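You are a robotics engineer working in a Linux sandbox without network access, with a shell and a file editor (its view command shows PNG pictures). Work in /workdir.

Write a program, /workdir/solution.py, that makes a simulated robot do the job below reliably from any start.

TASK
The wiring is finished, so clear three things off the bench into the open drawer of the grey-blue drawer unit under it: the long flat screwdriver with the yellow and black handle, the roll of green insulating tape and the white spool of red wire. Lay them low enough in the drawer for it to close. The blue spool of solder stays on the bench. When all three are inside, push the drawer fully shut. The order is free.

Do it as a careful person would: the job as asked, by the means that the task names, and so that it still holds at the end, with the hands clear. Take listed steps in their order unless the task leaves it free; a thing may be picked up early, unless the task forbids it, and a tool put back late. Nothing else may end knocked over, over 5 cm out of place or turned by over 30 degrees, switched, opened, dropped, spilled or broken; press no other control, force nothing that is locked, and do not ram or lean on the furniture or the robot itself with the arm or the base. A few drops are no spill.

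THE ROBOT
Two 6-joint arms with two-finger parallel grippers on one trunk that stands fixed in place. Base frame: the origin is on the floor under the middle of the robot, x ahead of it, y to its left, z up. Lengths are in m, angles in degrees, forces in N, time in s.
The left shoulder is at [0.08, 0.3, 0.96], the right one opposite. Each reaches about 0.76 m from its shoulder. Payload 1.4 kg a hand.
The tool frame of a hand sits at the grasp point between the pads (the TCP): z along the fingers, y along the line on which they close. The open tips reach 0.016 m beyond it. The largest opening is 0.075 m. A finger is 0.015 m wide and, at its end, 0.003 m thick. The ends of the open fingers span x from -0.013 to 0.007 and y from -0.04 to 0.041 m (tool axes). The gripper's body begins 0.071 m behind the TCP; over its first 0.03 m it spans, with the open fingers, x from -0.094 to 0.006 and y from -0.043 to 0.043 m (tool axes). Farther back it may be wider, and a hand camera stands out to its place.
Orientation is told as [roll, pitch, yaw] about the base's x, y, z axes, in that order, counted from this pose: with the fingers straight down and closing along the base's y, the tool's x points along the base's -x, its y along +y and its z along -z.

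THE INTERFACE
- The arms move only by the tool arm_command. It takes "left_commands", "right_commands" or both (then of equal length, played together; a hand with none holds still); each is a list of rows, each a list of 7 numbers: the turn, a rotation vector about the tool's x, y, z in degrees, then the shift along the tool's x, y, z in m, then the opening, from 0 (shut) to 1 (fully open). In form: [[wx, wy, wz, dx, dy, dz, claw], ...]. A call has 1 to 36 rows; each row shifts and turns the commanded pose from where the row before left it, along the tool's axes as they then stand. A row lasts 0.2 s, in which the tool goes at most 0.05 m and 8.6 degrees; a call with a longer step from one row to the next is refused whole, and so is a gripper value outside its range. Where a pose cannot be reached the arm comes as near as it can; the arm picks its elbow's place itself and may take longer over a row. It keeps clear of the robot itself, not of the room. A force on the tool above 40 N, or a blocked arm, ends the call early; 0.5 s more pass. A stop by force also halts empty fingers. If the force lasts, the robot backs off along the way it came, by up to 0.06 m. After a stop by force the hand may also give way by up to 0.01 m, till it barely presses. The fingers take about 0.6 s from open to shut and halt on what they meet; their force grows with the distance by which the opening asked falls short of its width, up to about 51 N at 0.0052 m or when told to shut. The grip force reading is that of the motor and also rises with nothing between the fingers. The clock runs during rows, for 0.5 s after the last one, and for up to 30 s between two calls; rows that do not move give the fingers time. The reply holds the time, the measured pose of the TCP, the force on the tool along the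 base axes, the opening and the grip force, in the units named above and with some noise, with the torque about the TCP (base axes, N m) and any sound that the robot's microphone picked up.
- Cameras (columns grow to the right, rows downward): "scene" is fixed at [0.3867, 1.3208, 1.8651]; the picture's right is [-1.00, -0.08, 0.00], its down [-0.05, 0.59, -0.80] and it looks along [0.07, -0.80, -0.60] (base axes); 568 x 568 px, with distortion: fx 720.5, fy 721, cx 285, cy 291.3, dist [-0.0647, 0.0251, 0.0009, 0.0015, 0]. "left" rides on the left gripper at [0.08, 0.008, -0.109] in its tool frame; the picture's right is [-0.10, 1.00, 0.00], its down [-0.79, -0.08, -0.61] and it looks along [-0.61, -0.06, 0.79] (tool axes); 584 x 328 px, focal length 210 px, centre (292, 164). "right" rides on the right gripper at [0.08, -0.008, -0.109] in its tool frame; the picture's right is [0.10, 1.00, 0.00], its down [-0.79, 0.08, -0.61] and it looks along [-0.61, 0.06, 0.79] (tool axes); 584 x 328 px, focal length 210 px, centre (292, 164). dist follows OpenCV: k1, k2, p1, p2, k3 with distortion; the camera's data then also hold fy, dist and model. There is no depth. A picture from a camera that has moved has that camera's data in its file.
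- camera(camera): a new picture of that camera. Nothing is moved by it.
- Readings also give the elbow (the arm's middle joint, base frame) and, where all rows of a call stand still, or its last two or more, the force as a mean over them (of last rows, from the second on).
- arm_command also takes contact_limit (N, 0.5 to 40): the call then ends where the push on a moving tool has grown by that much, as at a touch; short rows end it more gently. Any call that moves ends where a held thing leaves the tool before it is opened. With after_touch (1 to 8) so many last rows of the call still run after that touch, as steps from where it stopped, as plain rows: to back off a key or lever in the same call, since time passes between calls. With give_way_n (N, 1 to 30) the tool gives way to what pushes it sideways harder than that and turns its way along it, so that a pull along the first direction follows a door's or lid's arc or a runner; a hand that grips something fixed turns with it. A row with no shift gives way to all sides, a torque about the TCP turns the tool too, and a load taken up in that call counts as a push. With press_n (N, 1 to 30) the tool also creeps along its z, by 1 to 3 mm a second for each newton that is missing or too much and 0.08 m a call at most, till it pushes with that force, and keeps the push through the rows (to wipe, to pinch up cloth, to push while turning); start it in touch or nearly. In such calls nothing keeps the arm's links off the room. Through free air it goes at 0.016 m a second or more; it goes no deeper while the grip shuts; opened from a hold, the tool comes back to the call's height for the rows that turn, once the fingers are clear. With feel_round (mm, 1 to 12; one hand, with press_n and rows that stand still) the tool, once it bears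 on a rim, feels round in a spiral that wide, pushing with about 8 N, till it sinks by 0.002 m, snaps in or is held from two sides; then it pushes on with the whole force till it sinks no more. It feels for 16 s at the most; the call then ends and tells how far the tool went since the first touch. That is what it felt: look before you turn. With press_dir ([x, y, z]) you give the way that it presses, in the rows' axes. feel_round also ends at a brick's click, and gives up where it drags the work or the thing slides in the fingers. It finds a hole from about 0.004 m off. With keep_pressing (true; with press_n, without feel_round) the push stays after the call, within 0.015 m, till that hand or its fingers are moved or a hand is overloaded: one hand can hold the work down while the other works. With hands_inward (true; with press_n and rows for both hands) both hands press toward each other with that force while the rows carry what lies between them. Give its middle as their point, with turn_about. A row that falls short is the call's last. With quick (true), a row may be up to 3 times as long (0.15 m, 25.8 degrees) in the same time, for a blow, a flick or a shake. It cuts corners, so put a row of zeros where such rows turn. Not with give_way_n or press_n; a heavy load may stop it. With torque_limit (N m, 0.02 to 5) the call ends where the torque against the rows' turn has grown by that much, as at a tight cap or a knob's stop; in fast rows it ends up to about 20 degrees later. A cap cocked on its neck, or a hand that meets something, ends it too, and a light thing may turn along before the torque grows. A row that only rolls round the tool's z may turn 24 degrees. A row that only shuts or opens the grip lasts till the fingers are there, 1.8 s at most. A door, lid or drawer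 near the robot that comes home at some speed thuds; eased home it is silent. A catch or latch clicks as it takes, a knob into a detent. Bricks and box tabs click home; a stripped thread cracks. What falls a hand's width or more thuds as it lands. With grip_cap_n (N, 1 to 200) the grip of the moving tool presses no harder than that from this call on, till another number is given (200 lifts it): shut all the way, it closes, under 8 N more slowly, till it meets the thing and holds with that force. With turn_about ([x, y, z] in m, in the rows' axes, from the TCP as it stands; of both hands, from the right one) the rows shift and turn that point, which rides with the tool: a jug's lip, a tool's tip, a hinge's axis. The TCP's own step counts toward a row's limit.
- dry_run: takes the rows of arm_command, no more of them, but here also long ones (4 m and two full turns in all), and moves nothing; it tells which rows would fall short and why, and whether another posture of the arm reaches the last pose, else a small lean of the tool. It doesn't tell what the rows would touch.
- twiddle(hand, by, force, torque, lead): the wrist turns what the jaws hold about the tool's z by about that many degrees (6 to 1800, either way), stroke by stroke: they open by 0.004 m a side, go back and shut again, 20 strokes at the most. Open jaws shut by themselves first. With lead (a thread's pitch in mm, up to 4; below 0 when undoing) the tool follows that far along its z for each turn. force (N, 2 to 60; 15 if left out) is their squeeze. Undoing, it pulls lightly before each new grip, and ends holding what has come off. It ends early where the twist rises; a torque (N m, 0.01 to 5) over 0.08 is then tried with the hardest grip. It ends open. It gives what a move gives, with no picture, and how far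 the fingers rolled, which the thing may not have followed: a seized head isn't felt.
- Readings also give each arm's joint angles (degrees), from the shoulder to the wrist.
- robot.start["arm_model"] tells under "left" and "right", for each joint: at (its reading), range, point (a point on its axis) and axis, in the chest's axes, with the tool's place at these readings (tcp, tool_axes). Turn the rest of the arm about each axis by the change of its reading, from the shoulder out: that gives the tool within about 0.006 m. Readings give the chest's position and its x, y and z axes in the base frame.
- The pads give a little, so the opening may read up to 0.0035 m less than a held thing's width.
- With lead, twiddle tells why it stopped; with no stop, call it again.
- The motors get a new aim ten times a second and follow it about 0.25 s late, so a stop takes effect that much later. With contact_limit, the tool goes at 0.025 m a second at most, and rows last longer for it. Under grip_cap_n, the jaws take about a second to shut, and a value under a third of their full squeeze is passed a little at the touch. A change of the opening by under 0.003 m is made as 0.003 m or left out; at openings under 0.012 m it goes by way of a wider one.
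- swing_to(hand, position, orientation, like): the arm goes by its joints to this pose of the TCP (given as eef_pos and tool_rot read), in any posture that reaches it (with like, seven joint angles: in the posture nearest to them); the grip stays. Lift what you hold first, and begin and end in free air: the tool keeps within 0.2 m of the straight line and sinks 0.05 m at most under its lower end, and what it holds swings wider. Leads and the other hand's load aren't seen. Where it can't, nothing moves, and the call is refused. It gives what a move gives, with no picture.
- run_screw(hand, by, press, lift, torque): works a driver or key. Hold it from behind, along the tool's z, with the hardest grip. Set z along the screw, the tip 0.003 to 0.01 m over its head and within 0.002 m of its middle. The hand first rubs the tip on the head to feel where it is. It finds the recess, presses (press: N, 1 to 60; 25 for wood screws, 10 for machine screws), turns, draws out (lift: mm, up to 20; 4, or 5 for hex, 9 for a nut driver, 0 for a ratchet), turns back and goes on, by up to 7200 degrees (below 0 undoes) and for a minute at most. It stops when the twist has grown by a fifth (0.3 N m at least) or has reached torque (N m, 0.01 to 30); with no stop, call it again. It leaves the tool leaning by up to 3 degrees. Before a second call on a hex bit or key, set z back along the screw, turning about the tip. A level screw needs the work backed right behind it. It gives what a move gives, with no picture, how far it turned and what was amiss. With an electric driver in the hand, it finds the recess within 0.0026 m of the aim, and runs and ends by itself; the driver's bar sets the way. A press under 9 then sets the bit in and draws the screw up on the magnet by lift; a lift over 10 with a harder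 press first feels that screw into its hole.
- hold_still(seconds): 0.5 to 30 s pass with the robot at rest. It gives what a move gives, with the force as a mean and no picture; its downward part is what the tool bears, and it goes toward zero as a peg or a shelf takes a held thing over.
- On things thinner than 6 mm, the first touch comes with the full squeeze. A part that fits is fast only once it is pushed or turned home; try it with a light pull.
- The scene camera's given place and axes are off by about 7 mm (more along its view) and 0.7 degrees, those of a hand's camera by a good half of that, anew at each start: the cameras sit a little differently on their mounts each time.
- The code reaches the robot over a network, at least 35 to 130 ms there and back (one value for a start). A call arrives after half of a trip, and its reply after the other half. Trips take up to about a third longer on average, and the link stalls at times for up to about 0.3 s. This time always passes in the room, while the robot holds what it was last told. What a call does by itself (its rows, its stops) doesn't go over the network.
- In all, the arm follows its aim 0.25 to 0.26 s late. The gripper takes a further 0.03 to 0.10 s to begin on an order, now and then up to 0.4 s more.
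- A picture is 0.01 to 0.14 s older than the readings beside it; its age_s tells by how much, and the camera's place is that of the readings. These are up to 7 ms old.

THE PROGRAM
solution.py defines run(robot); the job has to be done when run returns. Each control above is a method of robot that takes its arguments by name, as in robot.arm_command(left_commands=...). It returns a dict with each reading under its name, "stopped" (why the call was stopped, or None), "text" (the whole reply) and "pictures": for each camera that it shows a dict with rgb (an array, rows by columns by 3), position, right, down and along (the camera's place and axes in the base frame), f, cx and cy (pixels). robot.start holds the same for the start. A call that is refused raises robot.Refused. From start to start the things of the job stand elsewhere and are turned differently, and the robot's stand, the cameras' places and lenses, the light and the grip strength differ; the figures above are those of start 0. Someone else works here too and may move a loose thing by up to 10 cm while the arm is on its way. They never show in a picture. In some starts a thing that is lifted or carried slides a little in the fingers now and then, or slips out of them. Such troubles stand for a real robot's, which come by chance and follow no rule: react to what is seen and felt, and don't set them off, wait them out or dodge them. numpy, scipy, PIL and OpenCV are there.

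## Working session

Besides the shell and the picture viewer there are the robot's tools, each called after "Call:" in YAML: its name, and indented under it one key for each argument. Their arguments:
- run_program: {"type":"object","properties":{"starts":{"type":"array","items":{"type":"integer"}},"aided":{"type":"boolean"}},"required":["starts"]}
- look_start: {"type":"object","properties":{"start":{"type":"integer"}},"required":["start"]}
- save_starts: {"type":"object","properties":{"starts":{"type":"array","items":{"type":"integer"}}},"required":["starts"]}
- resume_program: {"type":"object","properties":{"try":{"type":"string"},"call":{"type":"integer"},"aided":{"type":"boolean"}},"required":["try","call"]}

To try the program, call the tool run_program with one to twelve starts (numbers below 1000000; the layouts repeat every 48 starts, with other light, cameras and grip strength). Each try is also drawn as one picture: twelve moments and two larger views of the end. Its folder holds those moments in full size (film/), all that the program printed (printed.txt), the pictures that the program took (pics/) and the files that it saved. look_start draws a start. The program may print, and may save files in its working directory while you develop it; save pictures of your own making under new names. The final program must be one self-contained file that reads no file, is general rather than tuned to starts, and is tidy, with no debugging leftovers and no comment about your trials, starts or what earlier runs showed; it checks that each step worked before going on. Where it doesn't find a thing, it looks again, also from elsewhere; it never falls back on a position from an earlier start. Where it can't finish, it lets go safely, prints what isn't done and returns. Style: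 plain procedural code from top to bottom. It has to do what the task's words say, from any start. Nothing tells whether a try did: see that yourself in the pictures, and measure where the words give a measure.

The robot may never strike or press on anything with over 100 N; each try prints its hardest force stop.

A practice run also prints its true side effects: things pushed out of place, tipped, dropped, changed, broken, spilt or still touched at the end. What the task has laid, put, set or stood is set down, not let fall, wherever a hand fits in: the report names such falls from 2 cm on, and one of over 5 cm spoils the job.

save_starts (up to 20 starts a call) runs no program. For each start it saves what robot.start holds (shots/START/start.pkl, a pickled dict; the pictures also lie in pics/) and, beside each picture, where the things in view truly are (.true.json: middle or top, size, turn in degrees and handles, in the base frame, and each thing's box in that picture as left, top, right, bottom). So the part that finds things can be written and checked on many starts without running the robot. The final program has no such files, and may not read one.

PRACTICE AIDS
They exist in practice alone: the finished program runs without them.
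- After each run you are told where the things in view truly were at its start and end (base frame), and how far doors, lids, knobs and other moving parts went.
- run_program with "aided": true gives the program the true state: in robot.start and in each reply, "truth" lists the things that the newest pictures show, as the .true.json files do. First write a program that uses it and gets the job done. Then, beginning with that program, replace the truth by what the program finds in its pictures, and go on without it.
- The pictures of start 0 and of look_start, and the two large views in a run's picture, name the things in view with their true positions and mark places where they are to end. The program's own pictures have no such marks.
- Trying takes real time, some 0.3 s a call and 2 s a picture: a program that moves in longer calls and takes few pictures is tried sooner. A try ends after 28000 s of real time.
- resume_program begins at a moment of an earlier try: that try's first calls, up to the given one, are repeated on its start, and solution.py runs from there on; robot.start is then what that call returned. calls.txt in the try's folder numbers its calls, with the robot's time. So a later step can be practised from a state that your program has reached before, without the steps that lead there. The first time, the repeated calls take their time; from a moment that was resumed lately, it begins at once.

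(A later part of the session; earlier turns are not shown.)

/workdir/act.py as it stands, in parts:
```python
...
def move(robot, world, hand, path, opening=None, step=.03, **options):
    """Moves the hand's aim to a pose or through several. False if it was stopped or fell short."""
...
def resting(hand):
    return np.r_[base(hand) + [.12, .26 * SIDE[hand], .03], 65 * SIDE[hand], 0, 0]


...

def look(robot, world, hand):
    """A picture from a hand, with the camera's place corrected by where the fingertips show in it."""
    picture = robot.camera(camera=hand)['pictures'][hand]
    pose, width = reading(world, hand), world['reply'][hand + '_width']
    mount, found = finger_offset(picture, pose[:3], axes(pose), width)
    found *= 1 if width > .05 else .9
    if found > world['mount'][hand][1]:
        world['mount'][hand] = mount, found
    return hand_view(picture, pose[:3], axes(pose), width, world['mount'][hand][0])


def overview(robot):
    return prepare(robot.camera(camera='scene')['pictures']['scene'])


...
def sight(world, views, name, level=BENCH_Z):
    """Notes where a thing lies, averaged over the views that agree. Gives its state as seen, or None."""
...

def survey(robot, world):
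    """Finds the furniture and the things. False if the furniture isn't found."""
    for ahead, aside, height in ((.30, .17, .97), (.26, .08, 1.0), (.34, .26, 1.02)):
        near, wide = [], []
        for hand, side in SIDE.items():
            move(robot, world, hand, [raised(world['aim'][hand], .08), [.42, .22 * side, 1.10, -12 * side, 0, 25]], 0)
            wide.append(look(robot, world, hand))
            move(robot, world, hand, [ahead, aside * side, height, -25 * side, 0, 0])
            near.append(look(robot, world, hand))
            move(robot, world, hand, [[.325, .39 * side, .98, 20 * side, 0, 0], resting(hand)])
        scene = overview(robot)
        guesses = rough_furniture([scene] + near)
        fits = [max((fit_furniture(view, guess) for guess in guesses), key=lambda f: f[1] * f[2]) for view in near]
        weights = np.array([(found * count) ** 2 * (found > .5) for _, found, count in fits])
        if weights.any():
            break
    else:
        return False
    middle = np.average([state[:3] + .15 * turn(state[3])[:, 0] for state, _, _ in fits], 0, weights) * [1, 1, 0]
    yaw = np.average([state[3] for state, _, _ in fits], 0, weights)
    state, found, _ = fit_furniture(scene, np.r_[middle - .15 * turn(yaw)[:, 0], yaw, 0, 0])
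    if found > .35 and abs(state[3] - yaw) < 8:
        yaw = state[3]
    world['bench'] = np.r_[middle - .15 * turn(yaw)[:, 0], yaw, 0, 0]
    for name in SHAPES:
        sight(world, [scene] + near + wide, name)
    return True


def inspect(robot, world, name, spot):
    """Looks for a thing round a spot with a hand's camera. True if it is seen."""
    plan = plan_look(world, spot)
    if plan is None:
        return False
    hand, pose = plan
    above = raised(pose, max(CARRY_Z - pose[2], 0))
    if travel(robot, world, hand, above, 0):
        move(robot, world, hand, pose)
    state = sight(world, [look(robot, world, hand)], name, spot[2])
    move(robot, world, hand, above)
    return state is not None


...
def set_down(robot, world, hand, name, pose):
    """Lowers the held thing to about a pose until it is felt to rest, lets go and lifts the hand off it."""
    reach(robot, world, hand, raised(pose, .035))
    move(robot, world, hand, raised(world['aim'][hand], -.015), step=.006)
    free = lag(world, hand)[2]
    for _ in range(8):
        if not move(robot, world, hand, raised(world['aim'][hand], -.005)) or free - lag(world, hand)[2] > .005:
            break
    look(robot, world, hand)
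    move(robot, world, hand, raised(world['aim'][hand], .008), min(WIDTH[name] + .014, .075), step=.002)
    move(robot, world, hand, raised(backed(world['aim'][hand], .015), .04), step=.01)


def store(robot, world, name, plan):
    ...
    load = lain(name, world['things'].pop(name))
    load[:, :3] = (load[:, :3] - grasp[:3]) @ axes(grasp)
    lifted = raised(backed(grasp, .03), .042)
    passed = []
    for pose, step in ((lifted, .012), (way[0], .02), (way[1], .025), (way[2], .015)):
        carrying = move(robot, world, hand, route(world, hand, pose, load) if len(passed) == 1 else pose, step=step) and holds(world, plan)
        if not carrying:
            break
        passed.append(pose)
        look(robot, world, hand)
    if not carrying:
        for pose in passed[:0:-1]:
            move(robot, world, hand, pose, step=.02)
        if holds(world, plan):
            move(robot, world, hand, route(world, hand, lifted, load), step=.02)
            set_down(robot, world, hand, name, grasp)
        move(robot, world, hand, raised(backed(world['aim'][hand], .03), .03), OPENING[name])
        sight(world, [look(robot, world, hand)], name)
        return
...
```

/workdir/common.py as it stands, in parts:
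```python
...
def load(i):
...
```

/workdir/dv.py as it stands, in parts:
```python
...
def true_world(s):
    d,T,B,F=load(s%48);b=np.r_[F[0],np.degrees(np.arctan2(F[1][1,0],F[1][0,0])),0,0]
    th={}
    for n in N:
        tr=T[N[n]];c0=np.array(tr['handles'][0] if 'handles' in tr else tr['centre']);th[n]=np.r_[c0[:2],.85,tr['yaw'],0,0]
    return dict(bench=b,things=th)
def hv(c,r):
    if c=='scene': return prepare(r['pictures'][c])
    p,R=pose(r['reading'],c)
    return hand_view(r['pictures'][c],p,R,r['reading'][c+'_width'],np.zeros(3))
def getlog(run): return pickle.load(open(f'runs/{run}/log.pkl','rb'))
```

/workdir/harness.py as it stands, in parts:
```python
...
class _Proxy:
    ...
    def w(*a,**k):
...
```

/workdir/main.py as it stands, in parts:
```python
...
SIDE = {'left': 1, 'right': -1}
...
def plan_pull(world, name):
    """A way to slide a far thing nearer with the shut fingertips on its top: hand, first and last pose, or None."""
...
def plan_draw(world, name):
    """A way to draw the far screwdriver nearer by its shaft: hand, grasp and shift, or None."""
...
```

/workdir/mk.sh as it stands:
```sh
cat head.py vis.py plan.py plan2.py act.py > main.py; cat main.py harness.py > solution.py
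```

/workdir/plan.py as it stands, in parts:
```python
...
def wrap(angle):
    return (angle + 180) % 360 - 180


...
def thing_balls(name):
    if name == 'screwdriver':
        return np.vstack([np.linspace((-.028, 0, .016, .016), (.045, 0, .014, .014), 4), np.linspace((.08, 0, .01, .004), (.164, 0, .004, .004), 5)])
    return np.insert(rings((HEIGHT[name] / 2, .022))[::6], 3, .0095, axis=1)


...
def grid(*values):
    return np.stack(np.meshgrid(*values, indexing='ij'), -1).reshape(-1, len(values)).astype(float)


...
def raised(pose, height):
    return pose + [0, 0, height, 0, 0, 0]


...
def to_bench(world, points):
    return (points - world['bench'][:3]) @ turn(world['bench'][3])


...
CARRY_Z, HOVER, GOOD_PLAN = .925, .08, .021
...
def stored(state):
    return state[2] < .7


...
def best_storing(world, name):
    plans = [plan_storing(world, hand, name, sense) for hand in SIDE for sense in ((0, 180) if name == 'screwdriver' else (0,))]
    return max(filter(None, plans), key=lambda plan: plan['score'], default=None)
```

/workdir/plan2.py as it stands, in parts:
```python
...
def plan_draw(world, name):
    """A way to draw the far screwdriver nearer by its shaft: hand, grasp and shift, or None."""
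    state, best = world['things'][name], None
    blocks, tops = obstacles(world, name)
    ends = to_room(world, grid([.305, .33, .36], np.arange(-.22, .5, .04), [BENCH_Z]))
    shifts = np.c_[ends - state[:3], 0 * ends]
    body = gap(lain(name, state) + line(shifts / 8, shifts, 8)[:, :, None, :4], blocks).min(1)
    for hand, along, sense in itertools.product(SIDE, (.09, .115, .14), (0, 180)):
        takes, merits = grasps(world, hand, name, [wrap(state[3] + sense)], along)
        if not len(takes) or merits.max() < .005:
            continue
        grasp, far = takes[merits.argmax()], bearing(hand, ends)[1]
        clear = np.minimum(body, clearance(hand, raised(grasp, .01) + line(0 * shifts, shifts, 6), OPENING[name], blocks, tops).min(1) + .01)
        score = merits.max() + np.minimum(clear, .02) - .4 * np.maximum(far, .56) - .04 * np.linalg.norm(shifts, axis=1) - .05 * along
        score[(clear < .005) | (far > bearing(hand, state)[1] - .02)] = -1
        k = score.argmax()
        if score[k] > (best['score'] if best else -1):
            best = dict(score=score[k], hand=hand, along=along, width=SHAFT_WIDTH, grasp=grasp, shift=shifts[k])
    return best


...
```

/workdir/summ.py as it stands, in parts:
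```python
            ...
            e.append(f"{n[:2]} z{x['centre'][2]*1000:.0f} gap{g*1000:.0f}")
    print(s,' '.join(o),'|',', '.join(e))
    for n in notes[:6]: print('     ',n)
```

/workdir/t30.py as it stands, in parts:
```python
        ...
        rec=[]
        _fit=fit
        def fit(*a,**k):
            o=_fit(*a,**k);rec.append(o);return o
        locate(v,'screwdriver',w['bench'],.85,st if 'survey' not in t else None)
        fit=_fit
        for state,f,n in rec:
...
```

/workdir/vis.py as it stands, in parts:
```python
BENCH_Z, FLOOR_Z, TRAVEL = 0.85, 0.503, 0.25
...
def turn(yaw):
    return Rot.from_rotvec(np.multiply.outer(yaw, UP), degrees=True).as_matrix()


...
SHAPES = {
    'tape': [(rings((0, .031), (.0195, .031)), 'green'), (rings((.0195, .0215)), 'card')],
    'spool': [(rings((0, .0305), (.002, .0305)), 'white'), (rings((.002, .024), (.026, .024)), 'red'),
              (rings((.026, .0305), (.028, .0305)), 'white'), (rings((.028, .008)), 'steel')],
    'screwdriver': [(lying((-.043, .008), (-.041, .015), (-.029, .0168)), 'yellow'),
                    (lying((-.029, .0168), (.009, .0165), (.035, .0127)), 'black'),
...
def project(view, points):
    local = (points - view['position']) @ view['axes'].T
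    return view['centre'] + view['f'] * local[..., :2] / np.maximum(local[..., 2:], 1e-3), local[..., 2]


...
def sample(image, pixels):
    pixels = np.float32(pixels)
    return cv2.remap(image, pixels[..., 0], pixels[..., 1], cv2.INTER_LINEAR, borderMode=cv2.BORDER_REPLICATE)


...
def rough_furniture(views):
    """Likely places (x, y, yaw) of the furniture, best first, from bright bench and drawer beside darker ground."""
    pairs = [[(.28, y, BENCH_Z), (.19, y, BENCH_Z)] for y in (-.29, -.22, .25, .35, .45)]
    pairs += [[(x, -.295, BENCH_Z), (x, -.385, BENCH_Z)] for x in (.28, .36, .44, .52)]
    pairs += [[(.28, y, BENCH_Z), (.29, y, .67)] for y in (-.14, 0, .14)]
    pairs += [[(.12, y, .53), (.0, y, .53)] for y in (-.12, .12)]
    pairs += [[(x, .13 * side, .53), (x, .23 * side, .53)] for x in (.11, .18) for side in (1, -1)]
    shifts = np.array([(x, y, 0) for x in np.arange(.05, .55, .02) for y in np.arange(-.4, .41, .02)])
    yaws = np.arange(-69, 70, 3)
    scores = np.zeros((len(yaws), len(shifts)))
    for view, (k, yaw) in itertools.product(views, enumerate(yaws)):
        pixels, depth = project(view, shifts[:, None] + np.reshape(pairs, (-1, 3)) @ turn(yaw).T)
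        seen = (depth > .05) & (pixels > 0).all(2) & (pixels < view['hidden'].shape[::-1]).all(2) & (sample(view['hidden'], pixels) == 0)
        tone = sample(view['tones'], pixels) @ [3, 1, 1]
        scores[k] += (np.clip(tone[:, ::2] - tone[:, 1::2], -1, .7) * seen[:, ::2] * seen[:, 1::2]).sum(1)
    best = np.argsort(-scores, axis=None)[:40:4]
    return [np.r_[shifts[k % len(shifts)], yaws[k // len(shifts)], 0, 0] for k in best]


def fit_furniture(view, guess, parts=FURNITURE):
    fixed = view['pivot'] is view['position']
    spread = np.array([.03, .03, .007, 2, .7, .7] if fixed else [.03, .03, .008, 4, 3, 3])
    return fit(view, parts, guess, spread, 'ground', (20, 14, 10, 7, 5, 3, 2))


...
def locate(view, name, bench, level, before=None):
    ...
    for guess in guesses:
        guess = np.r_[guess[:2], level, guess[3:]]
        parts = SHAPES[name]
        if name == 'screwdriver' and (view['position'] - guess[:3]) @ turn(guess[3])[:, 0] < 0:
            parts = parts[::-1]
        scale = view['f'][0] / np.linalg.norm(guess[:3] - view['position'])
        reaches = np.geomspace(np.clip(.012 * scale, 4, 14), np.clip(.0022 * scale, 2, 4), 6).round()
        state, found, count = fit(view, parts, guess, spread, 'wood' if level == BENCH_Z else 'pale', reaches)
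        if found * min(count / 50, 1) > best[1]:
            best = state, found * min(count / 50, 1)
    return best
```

View /workdir/pics/a.jpg

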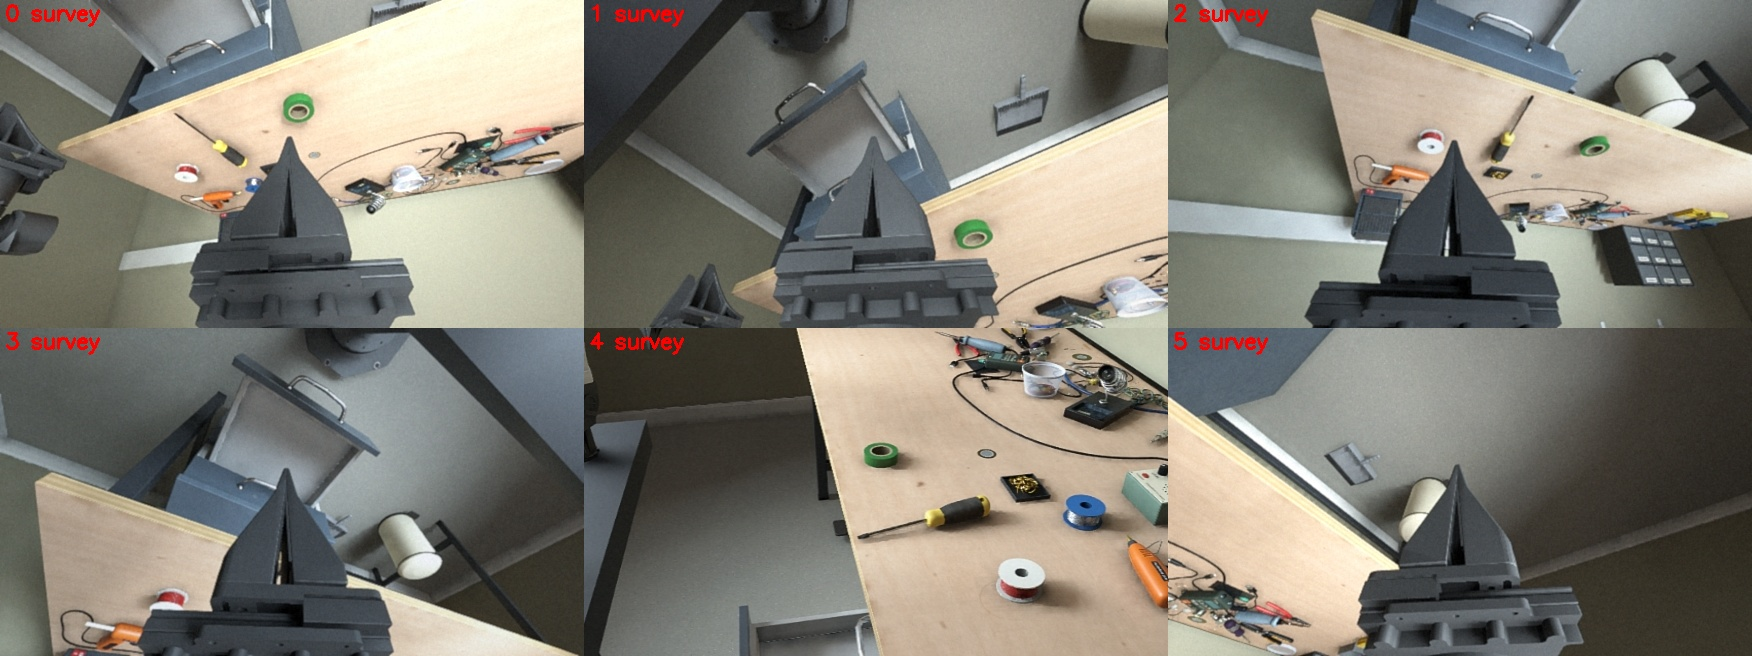

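```bash
cd /workdir; cat > t31.py <<'EOF'
from dv import *
import collections
rows=pickle.load(open('flip.pkl','rb'))
G=collections.defaultdict(list)
for run,t,c,d,a,b in rows:
    G[('scene' if c=='scene' else 'survey' if 'survey' in t else 'near' if d<.2 else 'mid' if d<.26 else 'far')].append((a,b,run,t[:7],d))
for k,v in G.items():
    v=[x for x in v if max(x[:2])>.4]
    if not v: continue
    r=np.array([x[1]/max(x[0],.01) for x in v]);print(k,len(v),np.percentile(r,[10,50,75,90,97,100]).round(2))
    print('   ',[tuple(map(str,x)) for x in v if x[1]>.97*x[0]][:14])
L=getlog('015_start22');w=true_world(22);print(w['bench'])
V=[hv(c,r) for t,c,r in L[:10]]
for near,sc in (([V[1],V[3]],V[4]),([V[6],V[8]],V[9])):
    g=rough_furniture([sc]+near);print(np.array(g)[:4].round(2))
    for v in near+[sc]:
        f=max((fit_furniture(v,x) for x in g),key=lambda f:f[1]*f[2]);print(f[0].round(3),round(f[1],2),f[2])
EOF
python t31.py
```

```text
[ 0.275 -0.07   0.     0.     0.     0.   ]
[[ 0.25  0.34  0.    0.    0.    0.  ]
 [ 0.29  0.32  0.    3.    0.    0.  ]
 [ 0.25  0.34  0.   -3.    0.    0.  ]
 [ 0.27  0.32  0.    0.    0.    0.  ]]
[ 0.274  0.266 -0.006  2.835  1.94   0.126] 0.36 152
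[ 0.29   0.31   0.004 -1.708  1.653  2.301] 0.31 132
[ 0.279  0.31  -0.001 -0.329  0.423 -0.05 ] 0.27 312
[[ 0.25  0.34  0.    0.    0.    0.  ]
 [ 0.25  0.34  0.   -3.    0.    0.  ]
 [ 0.27  0.32  0.    3.    0.    0.  ]
 [ 0.25  0.38  0.    0.    0.    0.  ]]
[ 0.268 -0.082 -0.004  3.121  1.97   1.383] 0.8 162
[ 0.303 -0.096  0.004  0.74  -1.411 -0.506] 0.45 185
[ 0.281  0.352 -0.001 -0.448  0.661 -0.162] 0.26 310
```

```bash
cd /workdir; python - <<'EOF'
s=open('vis.py').read()
old=s[s.index("    shifts = np.array([(x, y, 0) for x in np.arange(.05, .55, .02)"):s.index("def fit_furniture")]
new='''    shifts = grid(np.arange(-.42, .41, .02), np.arange(.05, .55, .02), [0])[:, [1, 0, 2]]
    yaws = np.arange(-69, 70, 3)
    scores = np.zeros((len(shifts), len(yaws)))
    for view, (k, yaw) in itertools.product(views, enumerate(yaws)):
        pixels, depth = project(view, shifts[:, None] + np.reshape(pairs, (-1, 3)) @ turn(yaw).T)
        seen = (depth > .05) & (pixels > 0).all(2) & (pixels < view['hidden'].shape[::-1]).all(2) & (sample(view['hidden'], pixels) == 0)
        tone = sample(view['tones'], pixels) @ [3, 1, 1]
        scores[:, k] += ((np.clip(tone[:, ::2] - tone[:, 1::2], -1, .7) - .25) * seen[:, ::2] * seen[:, 1::2]).sum(1)
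    states = np.stack(np.broadcast_arrays(*shifts.T[..., None], yaws, 0, 0), -1).reshape(14, -1, 6)
    return states[np.arange(14), scores.reshape(14, -1).argmax(1)]


'''
s=s.replace(old,new).replace('"""Likely places (x, y, yaw) of the furniture, best first, from bright bench and drawer beside darker ground."""','"""The likeliest state of the furniture in each of 14 lanes, from bright bench and drawer beside darker ground."""')
open('vis.py','w').write(s)
EOF
sh mk.sh
cat > t32.py <<'EOF'
from dv import *
import sys
runs=sorted(glob.glob('runs/01[2345]_start*'))[int(sys.argv[1])::2]
for run in runs:
    s=int(run.split('start')[1]);w=true_world(s);L=getlog(run[5:])
    if [c for t,c,r in L[:5]]!=['left','left','right','right','scene']: continue
    V=[hv(c,r) for t,c,r in L[:5]];near=[V[1],V[3]];t0=time.time()
    g=rough_furniture(V)
    k=np.linalg.norm((g-w['bench'])[:,:2],axis=1).argmin()
    o=f"{run[5:]:12} g{((g[k]-w['bench'])[:4]*[100,100,0,1]).round().astype(int)[[0,1,3]]}"
    for v in near:
        F=[fit_furniture(v,x) for x in g];f=max(F,key=lambda f:f[1]*f[2])
        wrong=max([x[1] for x in F if np.linalg.norm((x[0]-w['bench'])[:2])>.06],default=0)
        o+=f" | {((f[0]-w['bench'])[:4]*[1000,1000,0,1]).round().astype(int)[[0,1,3]]} {f[1]:.2f} {f[2]} wrong {wrong:.2f}"
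    print(o,f'{time.time()-t0:.0f}s')
EOF
python t32.py 0 > o0.txt & python t32.py 1 > o1.txt; wait; cat o0.txt o1.txt | sort
```

```text
012_start0   g[2 0 0] | [ 10 -12   5] 0.81 166 wrong 0.41 | [-9 -2  0] 0.59 187 wrong 0.27 2s
012_start41  g[-1 -1  3] | [2 5 0] 0.57 169 wrong 0.26 | [ -7 -13   0] 0.68 188 wrong 0.24 2s
013_start1   g[2 0 3] | [  4 -13   4] 0.81 135 wrong 0.52 | [-7  8  0] 0.89 118 wrong 0.43 1s
013_start10  g[-1 -1  3] | [ 6 -9  0] 0.71 180 wrong 0.47 | [ 0  5 -1] 0.80 180 wrong 0.39 2s
013_start15  g[-2 -2  3] | [-5 -1  0] 0.81 196 wrong 0.44 | [-3  2  0] 0.70 146 wrong 0.54 1s
013_start30  g[3 0 0] | [ -2 -22   0] 0.64 164 wrong 0.46 | [ 1  2 -3] 0.84 157 wrong 0.32 2s
013_start41  g[-1 -1  3] | [2 5 0] 0.57 169 wrong 0.26 | [ -9 -16   1] 0.70 188 wrong 0.24 2s
013_start43  g[ 2  1 -3] | [ -1 -22  -2] 0.65 183 wrong 0.40 | [-5  0  0] 0.78 185 wrong 0.27 2s
014_start22  g[-2  1  0] | [ 18 -20   3] 0.63 175 wrong 0.36 | [ 1 -4 -1] 0.78 180 wrong 0.41 2s
014_start30  g[3 0 0] | [  0 -24   0] 0.65 162 wrong 0.46 | [ 0  1 -3] 0.83 156 wrong 0.31 1s
014_start32  g[-1 -1  3] | [-22  -8  -2] 0.73 179 wrong 0.32 | [-11  -4   1] 0.79 169 wrong 0.33 2s
014_start35  g[-1  1  0] | [  7 -12   1] 0.69 180 wrong 0.42 | [-2 -4  1] 0.82 194 wrong 0.43 1s
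014_start41  g[-1 -1  3] | [2 7 0] 0.56 166 wrong 0.27 | [ -7 -13   0] 0.68 187 wrong 0.23 1s
014_start8   g[ 2 -1  6] | [ -5 -11   1] 0.77 187 wrong 0.47 | [-3  7  0] 0.84 181 wrong 0.33 1s
015_start10  g[-1 -1  3] | [  8 -14   1] 0.72 182 wrong 0.47 | [-1  3  0] 0.81 180 wrong 0.42 1s
015_start18  g[ 2 -1  0] | [ 17 -18   3] 0.71 176 wrong 0.40 | [ 3  4 -2] 0.76 185 wrong 0.31 1s
015_start22  g[-2  1  0] | [ 18 -20   3] 0.65 175 wrong 0.39 | [ 1 -6 -1] 0.76 181 wrong 0.42 1s
015_start30  g[3 0 0] | [  0 -26   0] 0.64 163 wrong 0.47 | [ 0  2 -3] 0.84 156 wrong 0.31 1s
015_start32  g[-1 -1  3] | [-22  -6  -2] 0.73 179 wrong 0.31 | [-11  -5   1] 0.79 169 wrong 0.32 1s
015_start35  g[ 2 -1  0] | [  7 -11   1] 0.68 181 wrong 0.41 | [-3 -4  1] 0.84 193 wrong 0.44 1s
015_start41  g[-1 -1  3] | [1 7 0] 0.57 168 wrong 0.27 | [ -8 -15   1] 0.68 189 wrong 0.25 1s
015_start43  g[ 2  1 -3] | [ -1 -22  -2] 0.65 183 wrong 0.40 | [-5  0  0] 0.78 185 wrong 0.27 1s
015_start47  g[-1 -3  3] | [-6  4 -1] 0.87 173 wrong 0.46 | [-5  8 -1] 0.77 175 wrong 0.48 1s
015_start9   g[1 0 0] | [-14 -19   0] 0.75 209 wrong 0.44 | [-4 -8  4] 0.82 211 wrong 0.42 1s
```

```bash
cd /workdir; sed -i 's/^from dv import \*/from dv import *\nimport dv/; s/        _fit=fit$/        _fit=dv.fit/; s/        def fit(\*a,\*\*k):/        def fit2(*a,**k):/; s/        locate(v,/        dv.fit=fit2;locate(v,/; s/        fit=_fit$/        dv.fit=_fit/' t30.py; sed -i '/^import collections/,$d' t30.py; sed -i '/^L=getlog/,$d' t31.py; python t30.py; python t31.py
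```

```text
survey 44 [0.37 0.68 0.9  0.97 1.13 1.14]
    [('0.72', '0.82', '013_start41', '0 surve', '0.64'), ('0.6', '0.59', '014_start22', '0 surve', '0.57'), ('0.73', '0.8', '014_start41', '0 surve', '0.64'), ('0.6', '0.59', '015_start22', '0 surve', '0.57'), ('0.72', '0.82', '015_start41', '0 surve', '0.64')]
scene 27 [0.31 0.42 0.48 0.59 0.61 0.63]
    []
mid 100 [0.27 0.39 0.49 0.58 0.65 0.91]
    []
near 121 [0.26 0.45 0.53 0.65 0.73 0.82]
    []
far 132 [0.32 0.61 0.83 0.98 1.14 1.2 ]
    [('0.64', '0.65', '015_start10', '44 take', '0.3'), ('0.6', '0.68', '015_start18', '30 take', '0.29'), ('0.6', '0.67', '015_start18', '33 take', '0.29'), ('0.64', '0.77', '015_start18', '36 take', '0.29'), ('0.56', '0.64', '015_start18', '40 take', '0.27'), ('0.59', '0.69', '015_start18', '47 take', '0.29'), ('0.61', '0.68', '015_start18', '50 take', '0.29'), ('0.61', '0.61', '015_start18', '53 take', '0.29'), ('0.61', '0.72', '015_start18', '59 take', '0.29'), ('0.6', '0.61', '015_start18', '73 take', '0.29'), ('0.63', '0.74', '015_start18', '76 take', '0.29'), ('0.56', '0.56', '015_start30', '36 take', '0.28'), ('0.52', '0.51', '015_start43', '29 take', '0.29'), ('0.52', '0.53', '015_start43', '33 take', '0.35')]
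```

```bash
cd /workdir; cat p4.py; cat p5.py
```

```text
# whole-job planning over layouts with the true places (pulls taken as pure shifts)
from dv import *
import sys
for s in range(int(sys.argv[1]),48,2):
    w=true_world(s);w['aim']={h:resting(h) for h in SIDE};o=[];pulls=dict.fromkeys(SHAPES,0);t0=time.time()
    def go(h,g,load=None):
        p=route(w,h,g,load);r=arm(h,p)[0].min();b,t=obstacles(w);c=clearance(h,p,.075,b+t,t).min();w['aim'][h]=g
        if load is not None: c=min(c,gap(carried(p,load),b+t).min())
        if r<3 or c<.008: o.append(f'!route r{r:.0f} c{c*1000:.0f}')
    for _ in range(10):
        names=[n for n,x in w['things'].items() if not stored(x)]
        if not names: break
        plans={n:p for n in names for p in [best_storing(w,n)] if p}
        n=max(plans,key=lambda n:plans[n]['score'],default=None);done=False
        if n is None or plans[n]['score']<GOOD_PLAN:
            for m in names:
                p=pulls[m]<3 and plan_pull(w,m)
                if p:
                    pulls[m]+=1;d=p['last']-p['first'];r0=np.linalg.norm((w['things'][m][:3]-base(p['hand']))[:2]);w['things'][m]=w['things'][m]+d
                    o.append(f"PULL {m[:2]} {p['hand'][0]} r{r0*100:.0f} b{abs(p['first'][4]):.0f} d{np.linalg.norm(d)*100:.0f}");done=True;break
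        if done: continue
        if n is None: o.append('STUCK '+str(names));break
        p=plans[n];h=p['hand'];g=p['grasp']
        o.append(f"{n[:2]} {h[0]} s{p['score']*1000:.0f} c{p['clear']*1000:.0f}"+(f" b{g[4]:.0f}" if n[1]=='c' else ''))
        go(h,raised(backed(g,HOVER),.02))
        load=lain(n,w['things'].pop(n));load[:,:3]=(load[:,:3]-g[:3])@axes(g);w['aim'][h]=raised(backed(g,.015),.055)
        go(h,p['way'][0],load);w['things'][n]=p['state']
    print(f'{s:2d}',' | '.join(o),f'{time.time()-t0:.0f}s',flush=True)
# screwdriver alone (others stored), true and randomly displaced
from dv import *
import sys
rng=np.random.default_rng(int(sys.argv[1]));n='screwdriver'
for s in range(int(sys.argv[1]),48,2):
  for trial in range(2):
    w=true_world(s);w['aim']={h:resting(h) for h in SIDE};o=[]
    for m in CORNERS: w['things'][m]=np.r_[to_room(w,np.array(CORNERS[m])*[1,.9,1]),0,0,0]
    if trial:
        d=rng.uniform(0,360);w['things'][n][:3]+=.09*turn(d)[:,0]*[.4,1,0]
        if to_bench(w,w['things'][n][:3])[0]<.27: continue
    for _ in range(6):
        p=best_storing(w,n)
        if p and p['score']>=GOOD_PLAN: o.append(f"s{p['score']*1000:.0f} c{p['clear']*1000:.0f} b{p['grasp'][4]:.0f}");break
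        r=min(bearing(h,w['things'][n])[1] for h in SIDE);d=plan_draw(w,n)
        if d: o.append(f"W r{r*100:.0f} a{d['along']*100:.0f} b{d['grasp'][4]:.0f} t{d['grasp'][5]:.0f} d{np.linalg.norm(d['shift'])*100:.0f}");w['things'][n]=w['things'][n]+d['shift'];continue
        d=plan_pull(w,n)
        if d: x=d['last']-d['first'];o.append(f"P r{r*100:.0f}");w['things'][n]=w['things'][n]+x*min(.5,.04/np.linalg.norm(x));continue
        o.append(f"!! r{r*100:.0f} yaw{w['things'][n][3]:.0f} "+(f"s{p['score']*1000:.0f} c{p['clear']*1000:.0f} b{p['grasp'][4]:.0f}" if p else 'STUCK'));break
    if len(o)>1 or '!' in o[0]: print(s,trial,' | '.join(o),flush=True)
```

```bash
cd /workdir; cat > p6.py <<'EOF'
# whole-job planning (as clear_one), reports the screwdriver's placing
from dv import *
import sys
R=[]
for s in range(int(sys.argv[1]),48,2):
    w=true_world(s);w['aim']={h:resting(h) for h in SIDE};o=[];pulls=dict.fromkeys(SHAPES,0)
    for _ in range(14):
        names=[n for n,x in w['things'].items() if not stored(x)]
        if not names: break
        plans={n:p for n in names for p in [best_storing(w,n)] if p}
        n=max(plans,key=lambda n:plans[n]['score'],default=None);done=False
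        if n is None or plans[n]['score']<GOOD_PLAN:
            for m in [m for m in names if n is None or pulls[m]<5]:
                d=m=='screwdriver' and plan_draw(w,m);p=d or plan_pull(w,m)
                if p:
                    pulls[m]+=1;x=d['shift'] if d else p['last']-p['first']
                    if not d and m=='screwdriver': x=x*min(.5,.04/np.linalg.norm(x))
                    w['things'][m]=w['things'][m]+x;o.append(('W' if d else 'P')+m[:2]);done=True;break
        if done: continue
        if n is None: o.append('STUCK '+str(names));break
        p=plans[n];w['things'][n]=p['state'];t=f"{n[:2]} s{p['score']*1000:.0f} c{p['clear']*1000:.0f}"
        if n=='screwdriver':
            st=p['state'];tip=to_bench(w,st[:3]+.167*turn(st[3])[:,0]);b=to_bench(w,st[:3]);g=min(.1655-abs(tip[1]),tip[0]-.07)
            t+=f" at{b[0]*100:.0f},{b[1]*100:.0f},{wrap(st[3]-w['bench'][3]):.0f} tip{g*1000:.0f} b{p['grasp'][4]:.0f}/{p['way'][3][4]:.0f}"
        o.append(t)
    print(f'{s:2d}',' | '.join(o),flush=True)
EOF
python p6.py 0 > o0.txt & python p6.py 1 > o1.txt; wait; cat o0.txt o1.txt | sort -n > before.txt; grep -o 'sc s[^|]*' before.txt | awk '{print $2,$3,$4,$5}' | paste - - - - 
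```

```text
s34 c19 at15,0,60 tip21	s37 c20 at15,-2,65 tip34	s24 c20 at18,-2,80 tip21	s35 c21 at16,-2,70 tip29
s22 c14 at18,-2,70 tip29	s28 c18 at21,-10,100 tip101	s41 c24 at18,2,-75 tip24	s32 c20 at18,-2,80 tip21
s25 c15 at21,10,-90 tip99	s37 c19 at15,0,-60 tip21	s26 c17 at20,-2,80 tip21	s32 c14 at18,2,-70 tip29
s24 c13 at14,-2,60 tip41	s27 c15 at21,10,-90 tip99	s26 c20 at18,-2,80 tip21	s39 c20 at15,2,-65 tip34
s22 c19 at15,0,-60 tip21	s41 c23 at18,2,-80 tip21	s36 c19 at15,0,60 tip21	s27 c15 at21,-10,90 tip98
s31 c17 at20,2,-80 tip21	s26 c14 at18,2,-70 tip29	s37 c19 at15,0,-60 tip21	s21 c14 at18,2,-70 tip29
s23 c11 at17,0,120 tip12	s36 c19 at15,0,-60 tip21	s28 c16 at13,-2,60 tip41	s34 c23 at18,2,-80 tip21
s38 c19 at15,0,-60 tip21	s36 c22 at15,0,60 tip21	s36 c19 at15,0,-60 tip21	s25 c17 at20,2,-80 tip21
s10 c19 at15,0,-60 tip21	s27 c20 at18,-2,80 tip21	s41 c23 at18,2,-80 tip21	s37 c19 at15,0,-60 tip21
s26 c13 at14,-2,60 tip41	s29 c13 at12,4,-60 tip61	s39 c22 at15,0,-60 tip21	s29 c19 at15,0,60 tip21
s23 c13 at14,2,-60 tip41	s34 c19 at15,0,-60 tip21	s37 c19 at20,-2,85 tip19	s38 c19 at15,0,60 tip21
s23 c11 at17,0,120 tip12	s29 c15 at15,-2,60 tip41	s38 c23 at18,-2,80 tip21	s23 c21 at17,2,-70 tip29
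```

```bash
cd /workdir; python - <<'EOF'
s=open('plan.py').read()
s=s.replace("np.linspace((.08, 0, .01, .004), (.164, 0, .004, .004), 5)","np.linspace((.08, 0, .01, .006), (.164, 0, .022, .022), 5)")
open('plan.py','w').write(s)
s=open('plan2.py').read()
s=s.replace("grid([.305, .33, .36], np.arange(-.22, .5, .04), [BENCH_Z])","grid([.36, .38, .40], np.arange(-.2, .5, .04), [BENCH_Z])").replace("np.maximum(far, .56)","np.maximum(far, .58)")
open('plan2.py','w').write(s)
s=open('vis.py').read()
s=s.replace("""        if found * min(count / 50, 1) > best[1]:
            best = state, found * min(count / 50, 1)
""","""        reversed_ = name == 'screwdriver' and before is not None and abs(wrap(state[3] - before[3])) > 135
        found *= min(count / 50, 1) * (.75 if reversed_ else 1)
        if found > best[1]:
            best = state, found
""").replace("reversed_","end_for_end")
open('vis.py','w').write(s)
EOF
sh mk.sh; python p6.py 0 > o0.txt & python p6.py 1 > o1.txt; wait; cat o0.txt o1.txt | sort -n > after.txt; grep -o 'sc s[^|]*' after.txt | awk '{print $2,$3,$4,$5}' | paste - - - - ; grep -e STUCK -e Wsc -e Psc after.txt | cut -c1-170
```

```text
s28 c16 at14,2,-50 tip58	s35 c19 at17,-2,65 tip34	s21 c13 at17,-2,70 tip29	s31 c18 at20,-4,80 tip41
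s22 c13 at18,-2,70 tip29	s27 c15 at21,-10,90 tip98	s34 c16 at12,0,-45 tip47	s29 c13 at18,2,-70 tip29
s25 c15 at21,10,-90 tip99	s31 c14 at15,2,-60 tip41	s23 c13 at18,-2,70 tip29	s31 c13 at18,2,-70 tip29
s32 c14 at15,-2,60 tip41	s27 c15 at21,10,-90 tip99	s28 c18 at20,-4,80 tip41	s37 c19 at17,2,-65 tip34
s27 c14 at15,2,-60 tip41	s36 c18 at20,4,-80 tip41	s28 c14 at15,-2,60 tip41	s27 c15 at21,-10,90 tip98
s29 c13 at18,2,-70 tip29	s26 c13 at18,2,-70 tip29	s34 c14 at15,2,-60 tip41	s21 c13 at18,2,-70 tip29
s22 c13 at18,-2,70 tip29	s28 c14 at15,2,-60 tip41	s25 c13 at15,-2,60 tip41	s29 c16 at21,10,-100 tip101
s31 c14 at15,2,-60 tip41	s30 c15 at15,-2,60 tip41	s26 c14 at15,2,-60 tip41	s24 c13 at18,2,-70 tip29
s5 c16 at14,2,-50 tip58	s22 c13 at17,-2,70 tip29	s36 c18 at20,4,-80 tip41	s33 c14 at15,2,-60 tip41
s26 c13 at15,-2,60 tip41	s28 c13 at15,2,-60 tip41	s32 c14 at15,2,-60 tip41	s24 c16 at14,2,-50 tip58
s22 c13 at14,2,-60 tip41	s24 c10 at15,2,-60 tip41	s32 c14 at18,-2,65 tip34	s34 c15 at15,-2,60 tip41
s22 c13 at18,-2,70 tip29	s29 c15 at15,-2,60 tip41	s32 c13 at18,-2,70 tip29	s27 c18 at20,4,-80 tip41
 2 ta s42 c24 | sp s38 c18 | Psc | sc s21 c13 at17,-2,70 tip29 b-25/-10
 4 sp s35 c18 | Pta | ta s36 c18 | Psc | Psc | sc s22 c13 at18,-2,70 tip29 b10/-20
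 9 sp s40 c22 | ta s36 c24 | Wsc | sc s31 c14 at15,2,-60 tip41 b-10/-20
10 sp s36 c18 | ta s23 c24 | Psc | Psc | Psc | sc s23 c13 at18,-2,70 tip29 b-25/-20
12 ta s42 c24 | sp s39 c21 | Wsc | sc s32 c14 at15,-2,60 tip41 b10/20
14 ta s42 c24 | sp s39 c18 | Psc | sc s28 c18 at20,-4,80 tip41 b25/-30
16 sp s40 c22 | Pta | ta s41 c24 | Psc | Wsc | sc s27 c14 at15,2,-60 tip41 b20/-20
18 ta s39 c24 | sp s36 c18 | Psc | Wsc | sc s28 c14 at15,-2,60 tip41 b20/20
22 ta s41 c24 | Psp | sp s36 c19 | Wsc | sc s34 c14 at15,2,-60 tip41 b0/-20
25 Pta | ta s39 c23 | Psp | sp s37 c19 | Psc | Wsc | sc s28 c14 at15,2,-60 tip41 b-20/-20
28 sp s34 c18 | ta s23 c24 | Wsc | sc s31 c14 at15,2,-60 tip41 b-10/-20
30 Pta | ta s35 c18 | Psp | sp s29 c18 | Wsc | sc s26 c14 at15,2,-60 tip41 b-25/-20
31 ta s42 c24 | sp s36 c19 | Psc | Psc | sc s24 c13 at18,2,-70 tip29 b25/20
32 Pta | ta s34 c21 | Psp | sp s36 c18 | Psc | Psc | sc s5 c16 at14,2,-50 tip58 b35/10
35 ta s24 c24 | sp s21 c18 | Wsc | sc s33 c14 at15,2,-60 tip41 b0/-20
39 ta s41 c23 | Psp | sp s36 c18 | Psc | Psc | sc s24 c16 at14,2,-50 tip58 b-25/10
41 sp s36 c18 | ta s33 c18 | Wsc | sc s24 c10 at15,2,-60 tip41 b-10/-20
43 sp s39 c18 | Pta | ta s40 c24 | Wsc | sc s34 c15 at15,-2,60 tip41 b0/20
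47 ta s38 c18 | Psp | sp s36 c23 | Psc | Psc | Psc | sc s27 c18 at20,4,-80 tip41 b25/30
```

```bash
cd /workdir; python - <<'EOF'
s=open('act.py').read()
old=s[s.index("def survey"):s.index("def inspect")]
new='''def survey(robot, world):
    """Finds the furniture and the things. False if the furniture isn't found."""
    for hand in SIDE:
        move(robot, world, hand, raised(world['aim'][hand], .08), 0)
    for ahead, aside, height in ((.30, .17, .97), (.26, .08, 1.0), (.34, .26, 1.02)):
        near, wide = [], []
        for hand, side in SIDE.items():
            between = [.325, .39 * side, .98, 20 * side, 0, 0]
            move(robot, world, hand, [between, [.42, .22 * side, 1.10, -12 * side, 0, 25]])
            wide.append(look(robot, world, hand))
            move(robot, world, hand, [ahead, aside * side, height, -25 * side, 0, 0])
            near.append(look(robot, world, hand))
            move(robot, world, hand, [between, resting(hand)])
        scene = overview(robot)
        guesses = rough_furniture([scene] + near + wide)
        fits = [max((fit_furniture(view, guess) for guess in guesses), key=lambda f: f[1] * f[2]) for view in near]
        middles = np.array([state[:3] + .15 * turn(state[3])[:, 0] for state, _, _ in fits]) * [1, 1, 0]
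        weights = np.array([(found * count) ** 2 * (found > .55) for _, found, count in fits])
        weights *= np.linalg.norm(middles - middles[weights.argmax()], axis=1) < .06
        if weights.any():
            break
    else:
        return False
    middle, yaw = np.average(middles, 0, weights), np.average([state[3] for state, _, _ in fits], 0, weights)
    state, found, _ = fit_furniture(scene, np.r_[middle - .15 * turn(yaw)[:, 0], yaw, 0, 0])
    if found > .35 and abs(state[3] - yaw) < 8:
        yaw = state[3]
    world['bench'] = np.r_[middle - .15 * turn(yaw)[:, 0], yaw, 0, 0]
    for name in SHAPES:
        sight(world, [scene], name)
        sight(world, [scene] + near + wide, name)
    return True


'''
s=s.replace(old,new)
s=s.replace("""        passed.append(pose)
        look(robot, world, hand)
""","""        passed.append(pose)
""").replace("""            break
    look(robot, world, hand)
    move(robot, world, hand, raised(world['aim'][hand], .008)""","""            break
    move(robot, world, hand, raised(world['aim'][hand], .008)""")
open('act.py','w').write(s)
s=open('summ.py').read()
s=s.replace("    print(s,' '.join(o)","""    bl=[l for l in open(run+'/trace.txt') if l.startswith('bench')]
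    if bl and '[' in bl[0][:8]:
        b=np.array(bl[0].split('[')[1].split(']')[0].split(),float);d=(b-w['bench'])
        e.append(f"bench {d[0]*1000:.0f},{d[1]*1000:.0f},{d[3]:.0f}")
    print(s,' '.join(o)""")
open('summ.py','w').write(s)
EOF
sh mk.sh
```

```text
(no output)
```

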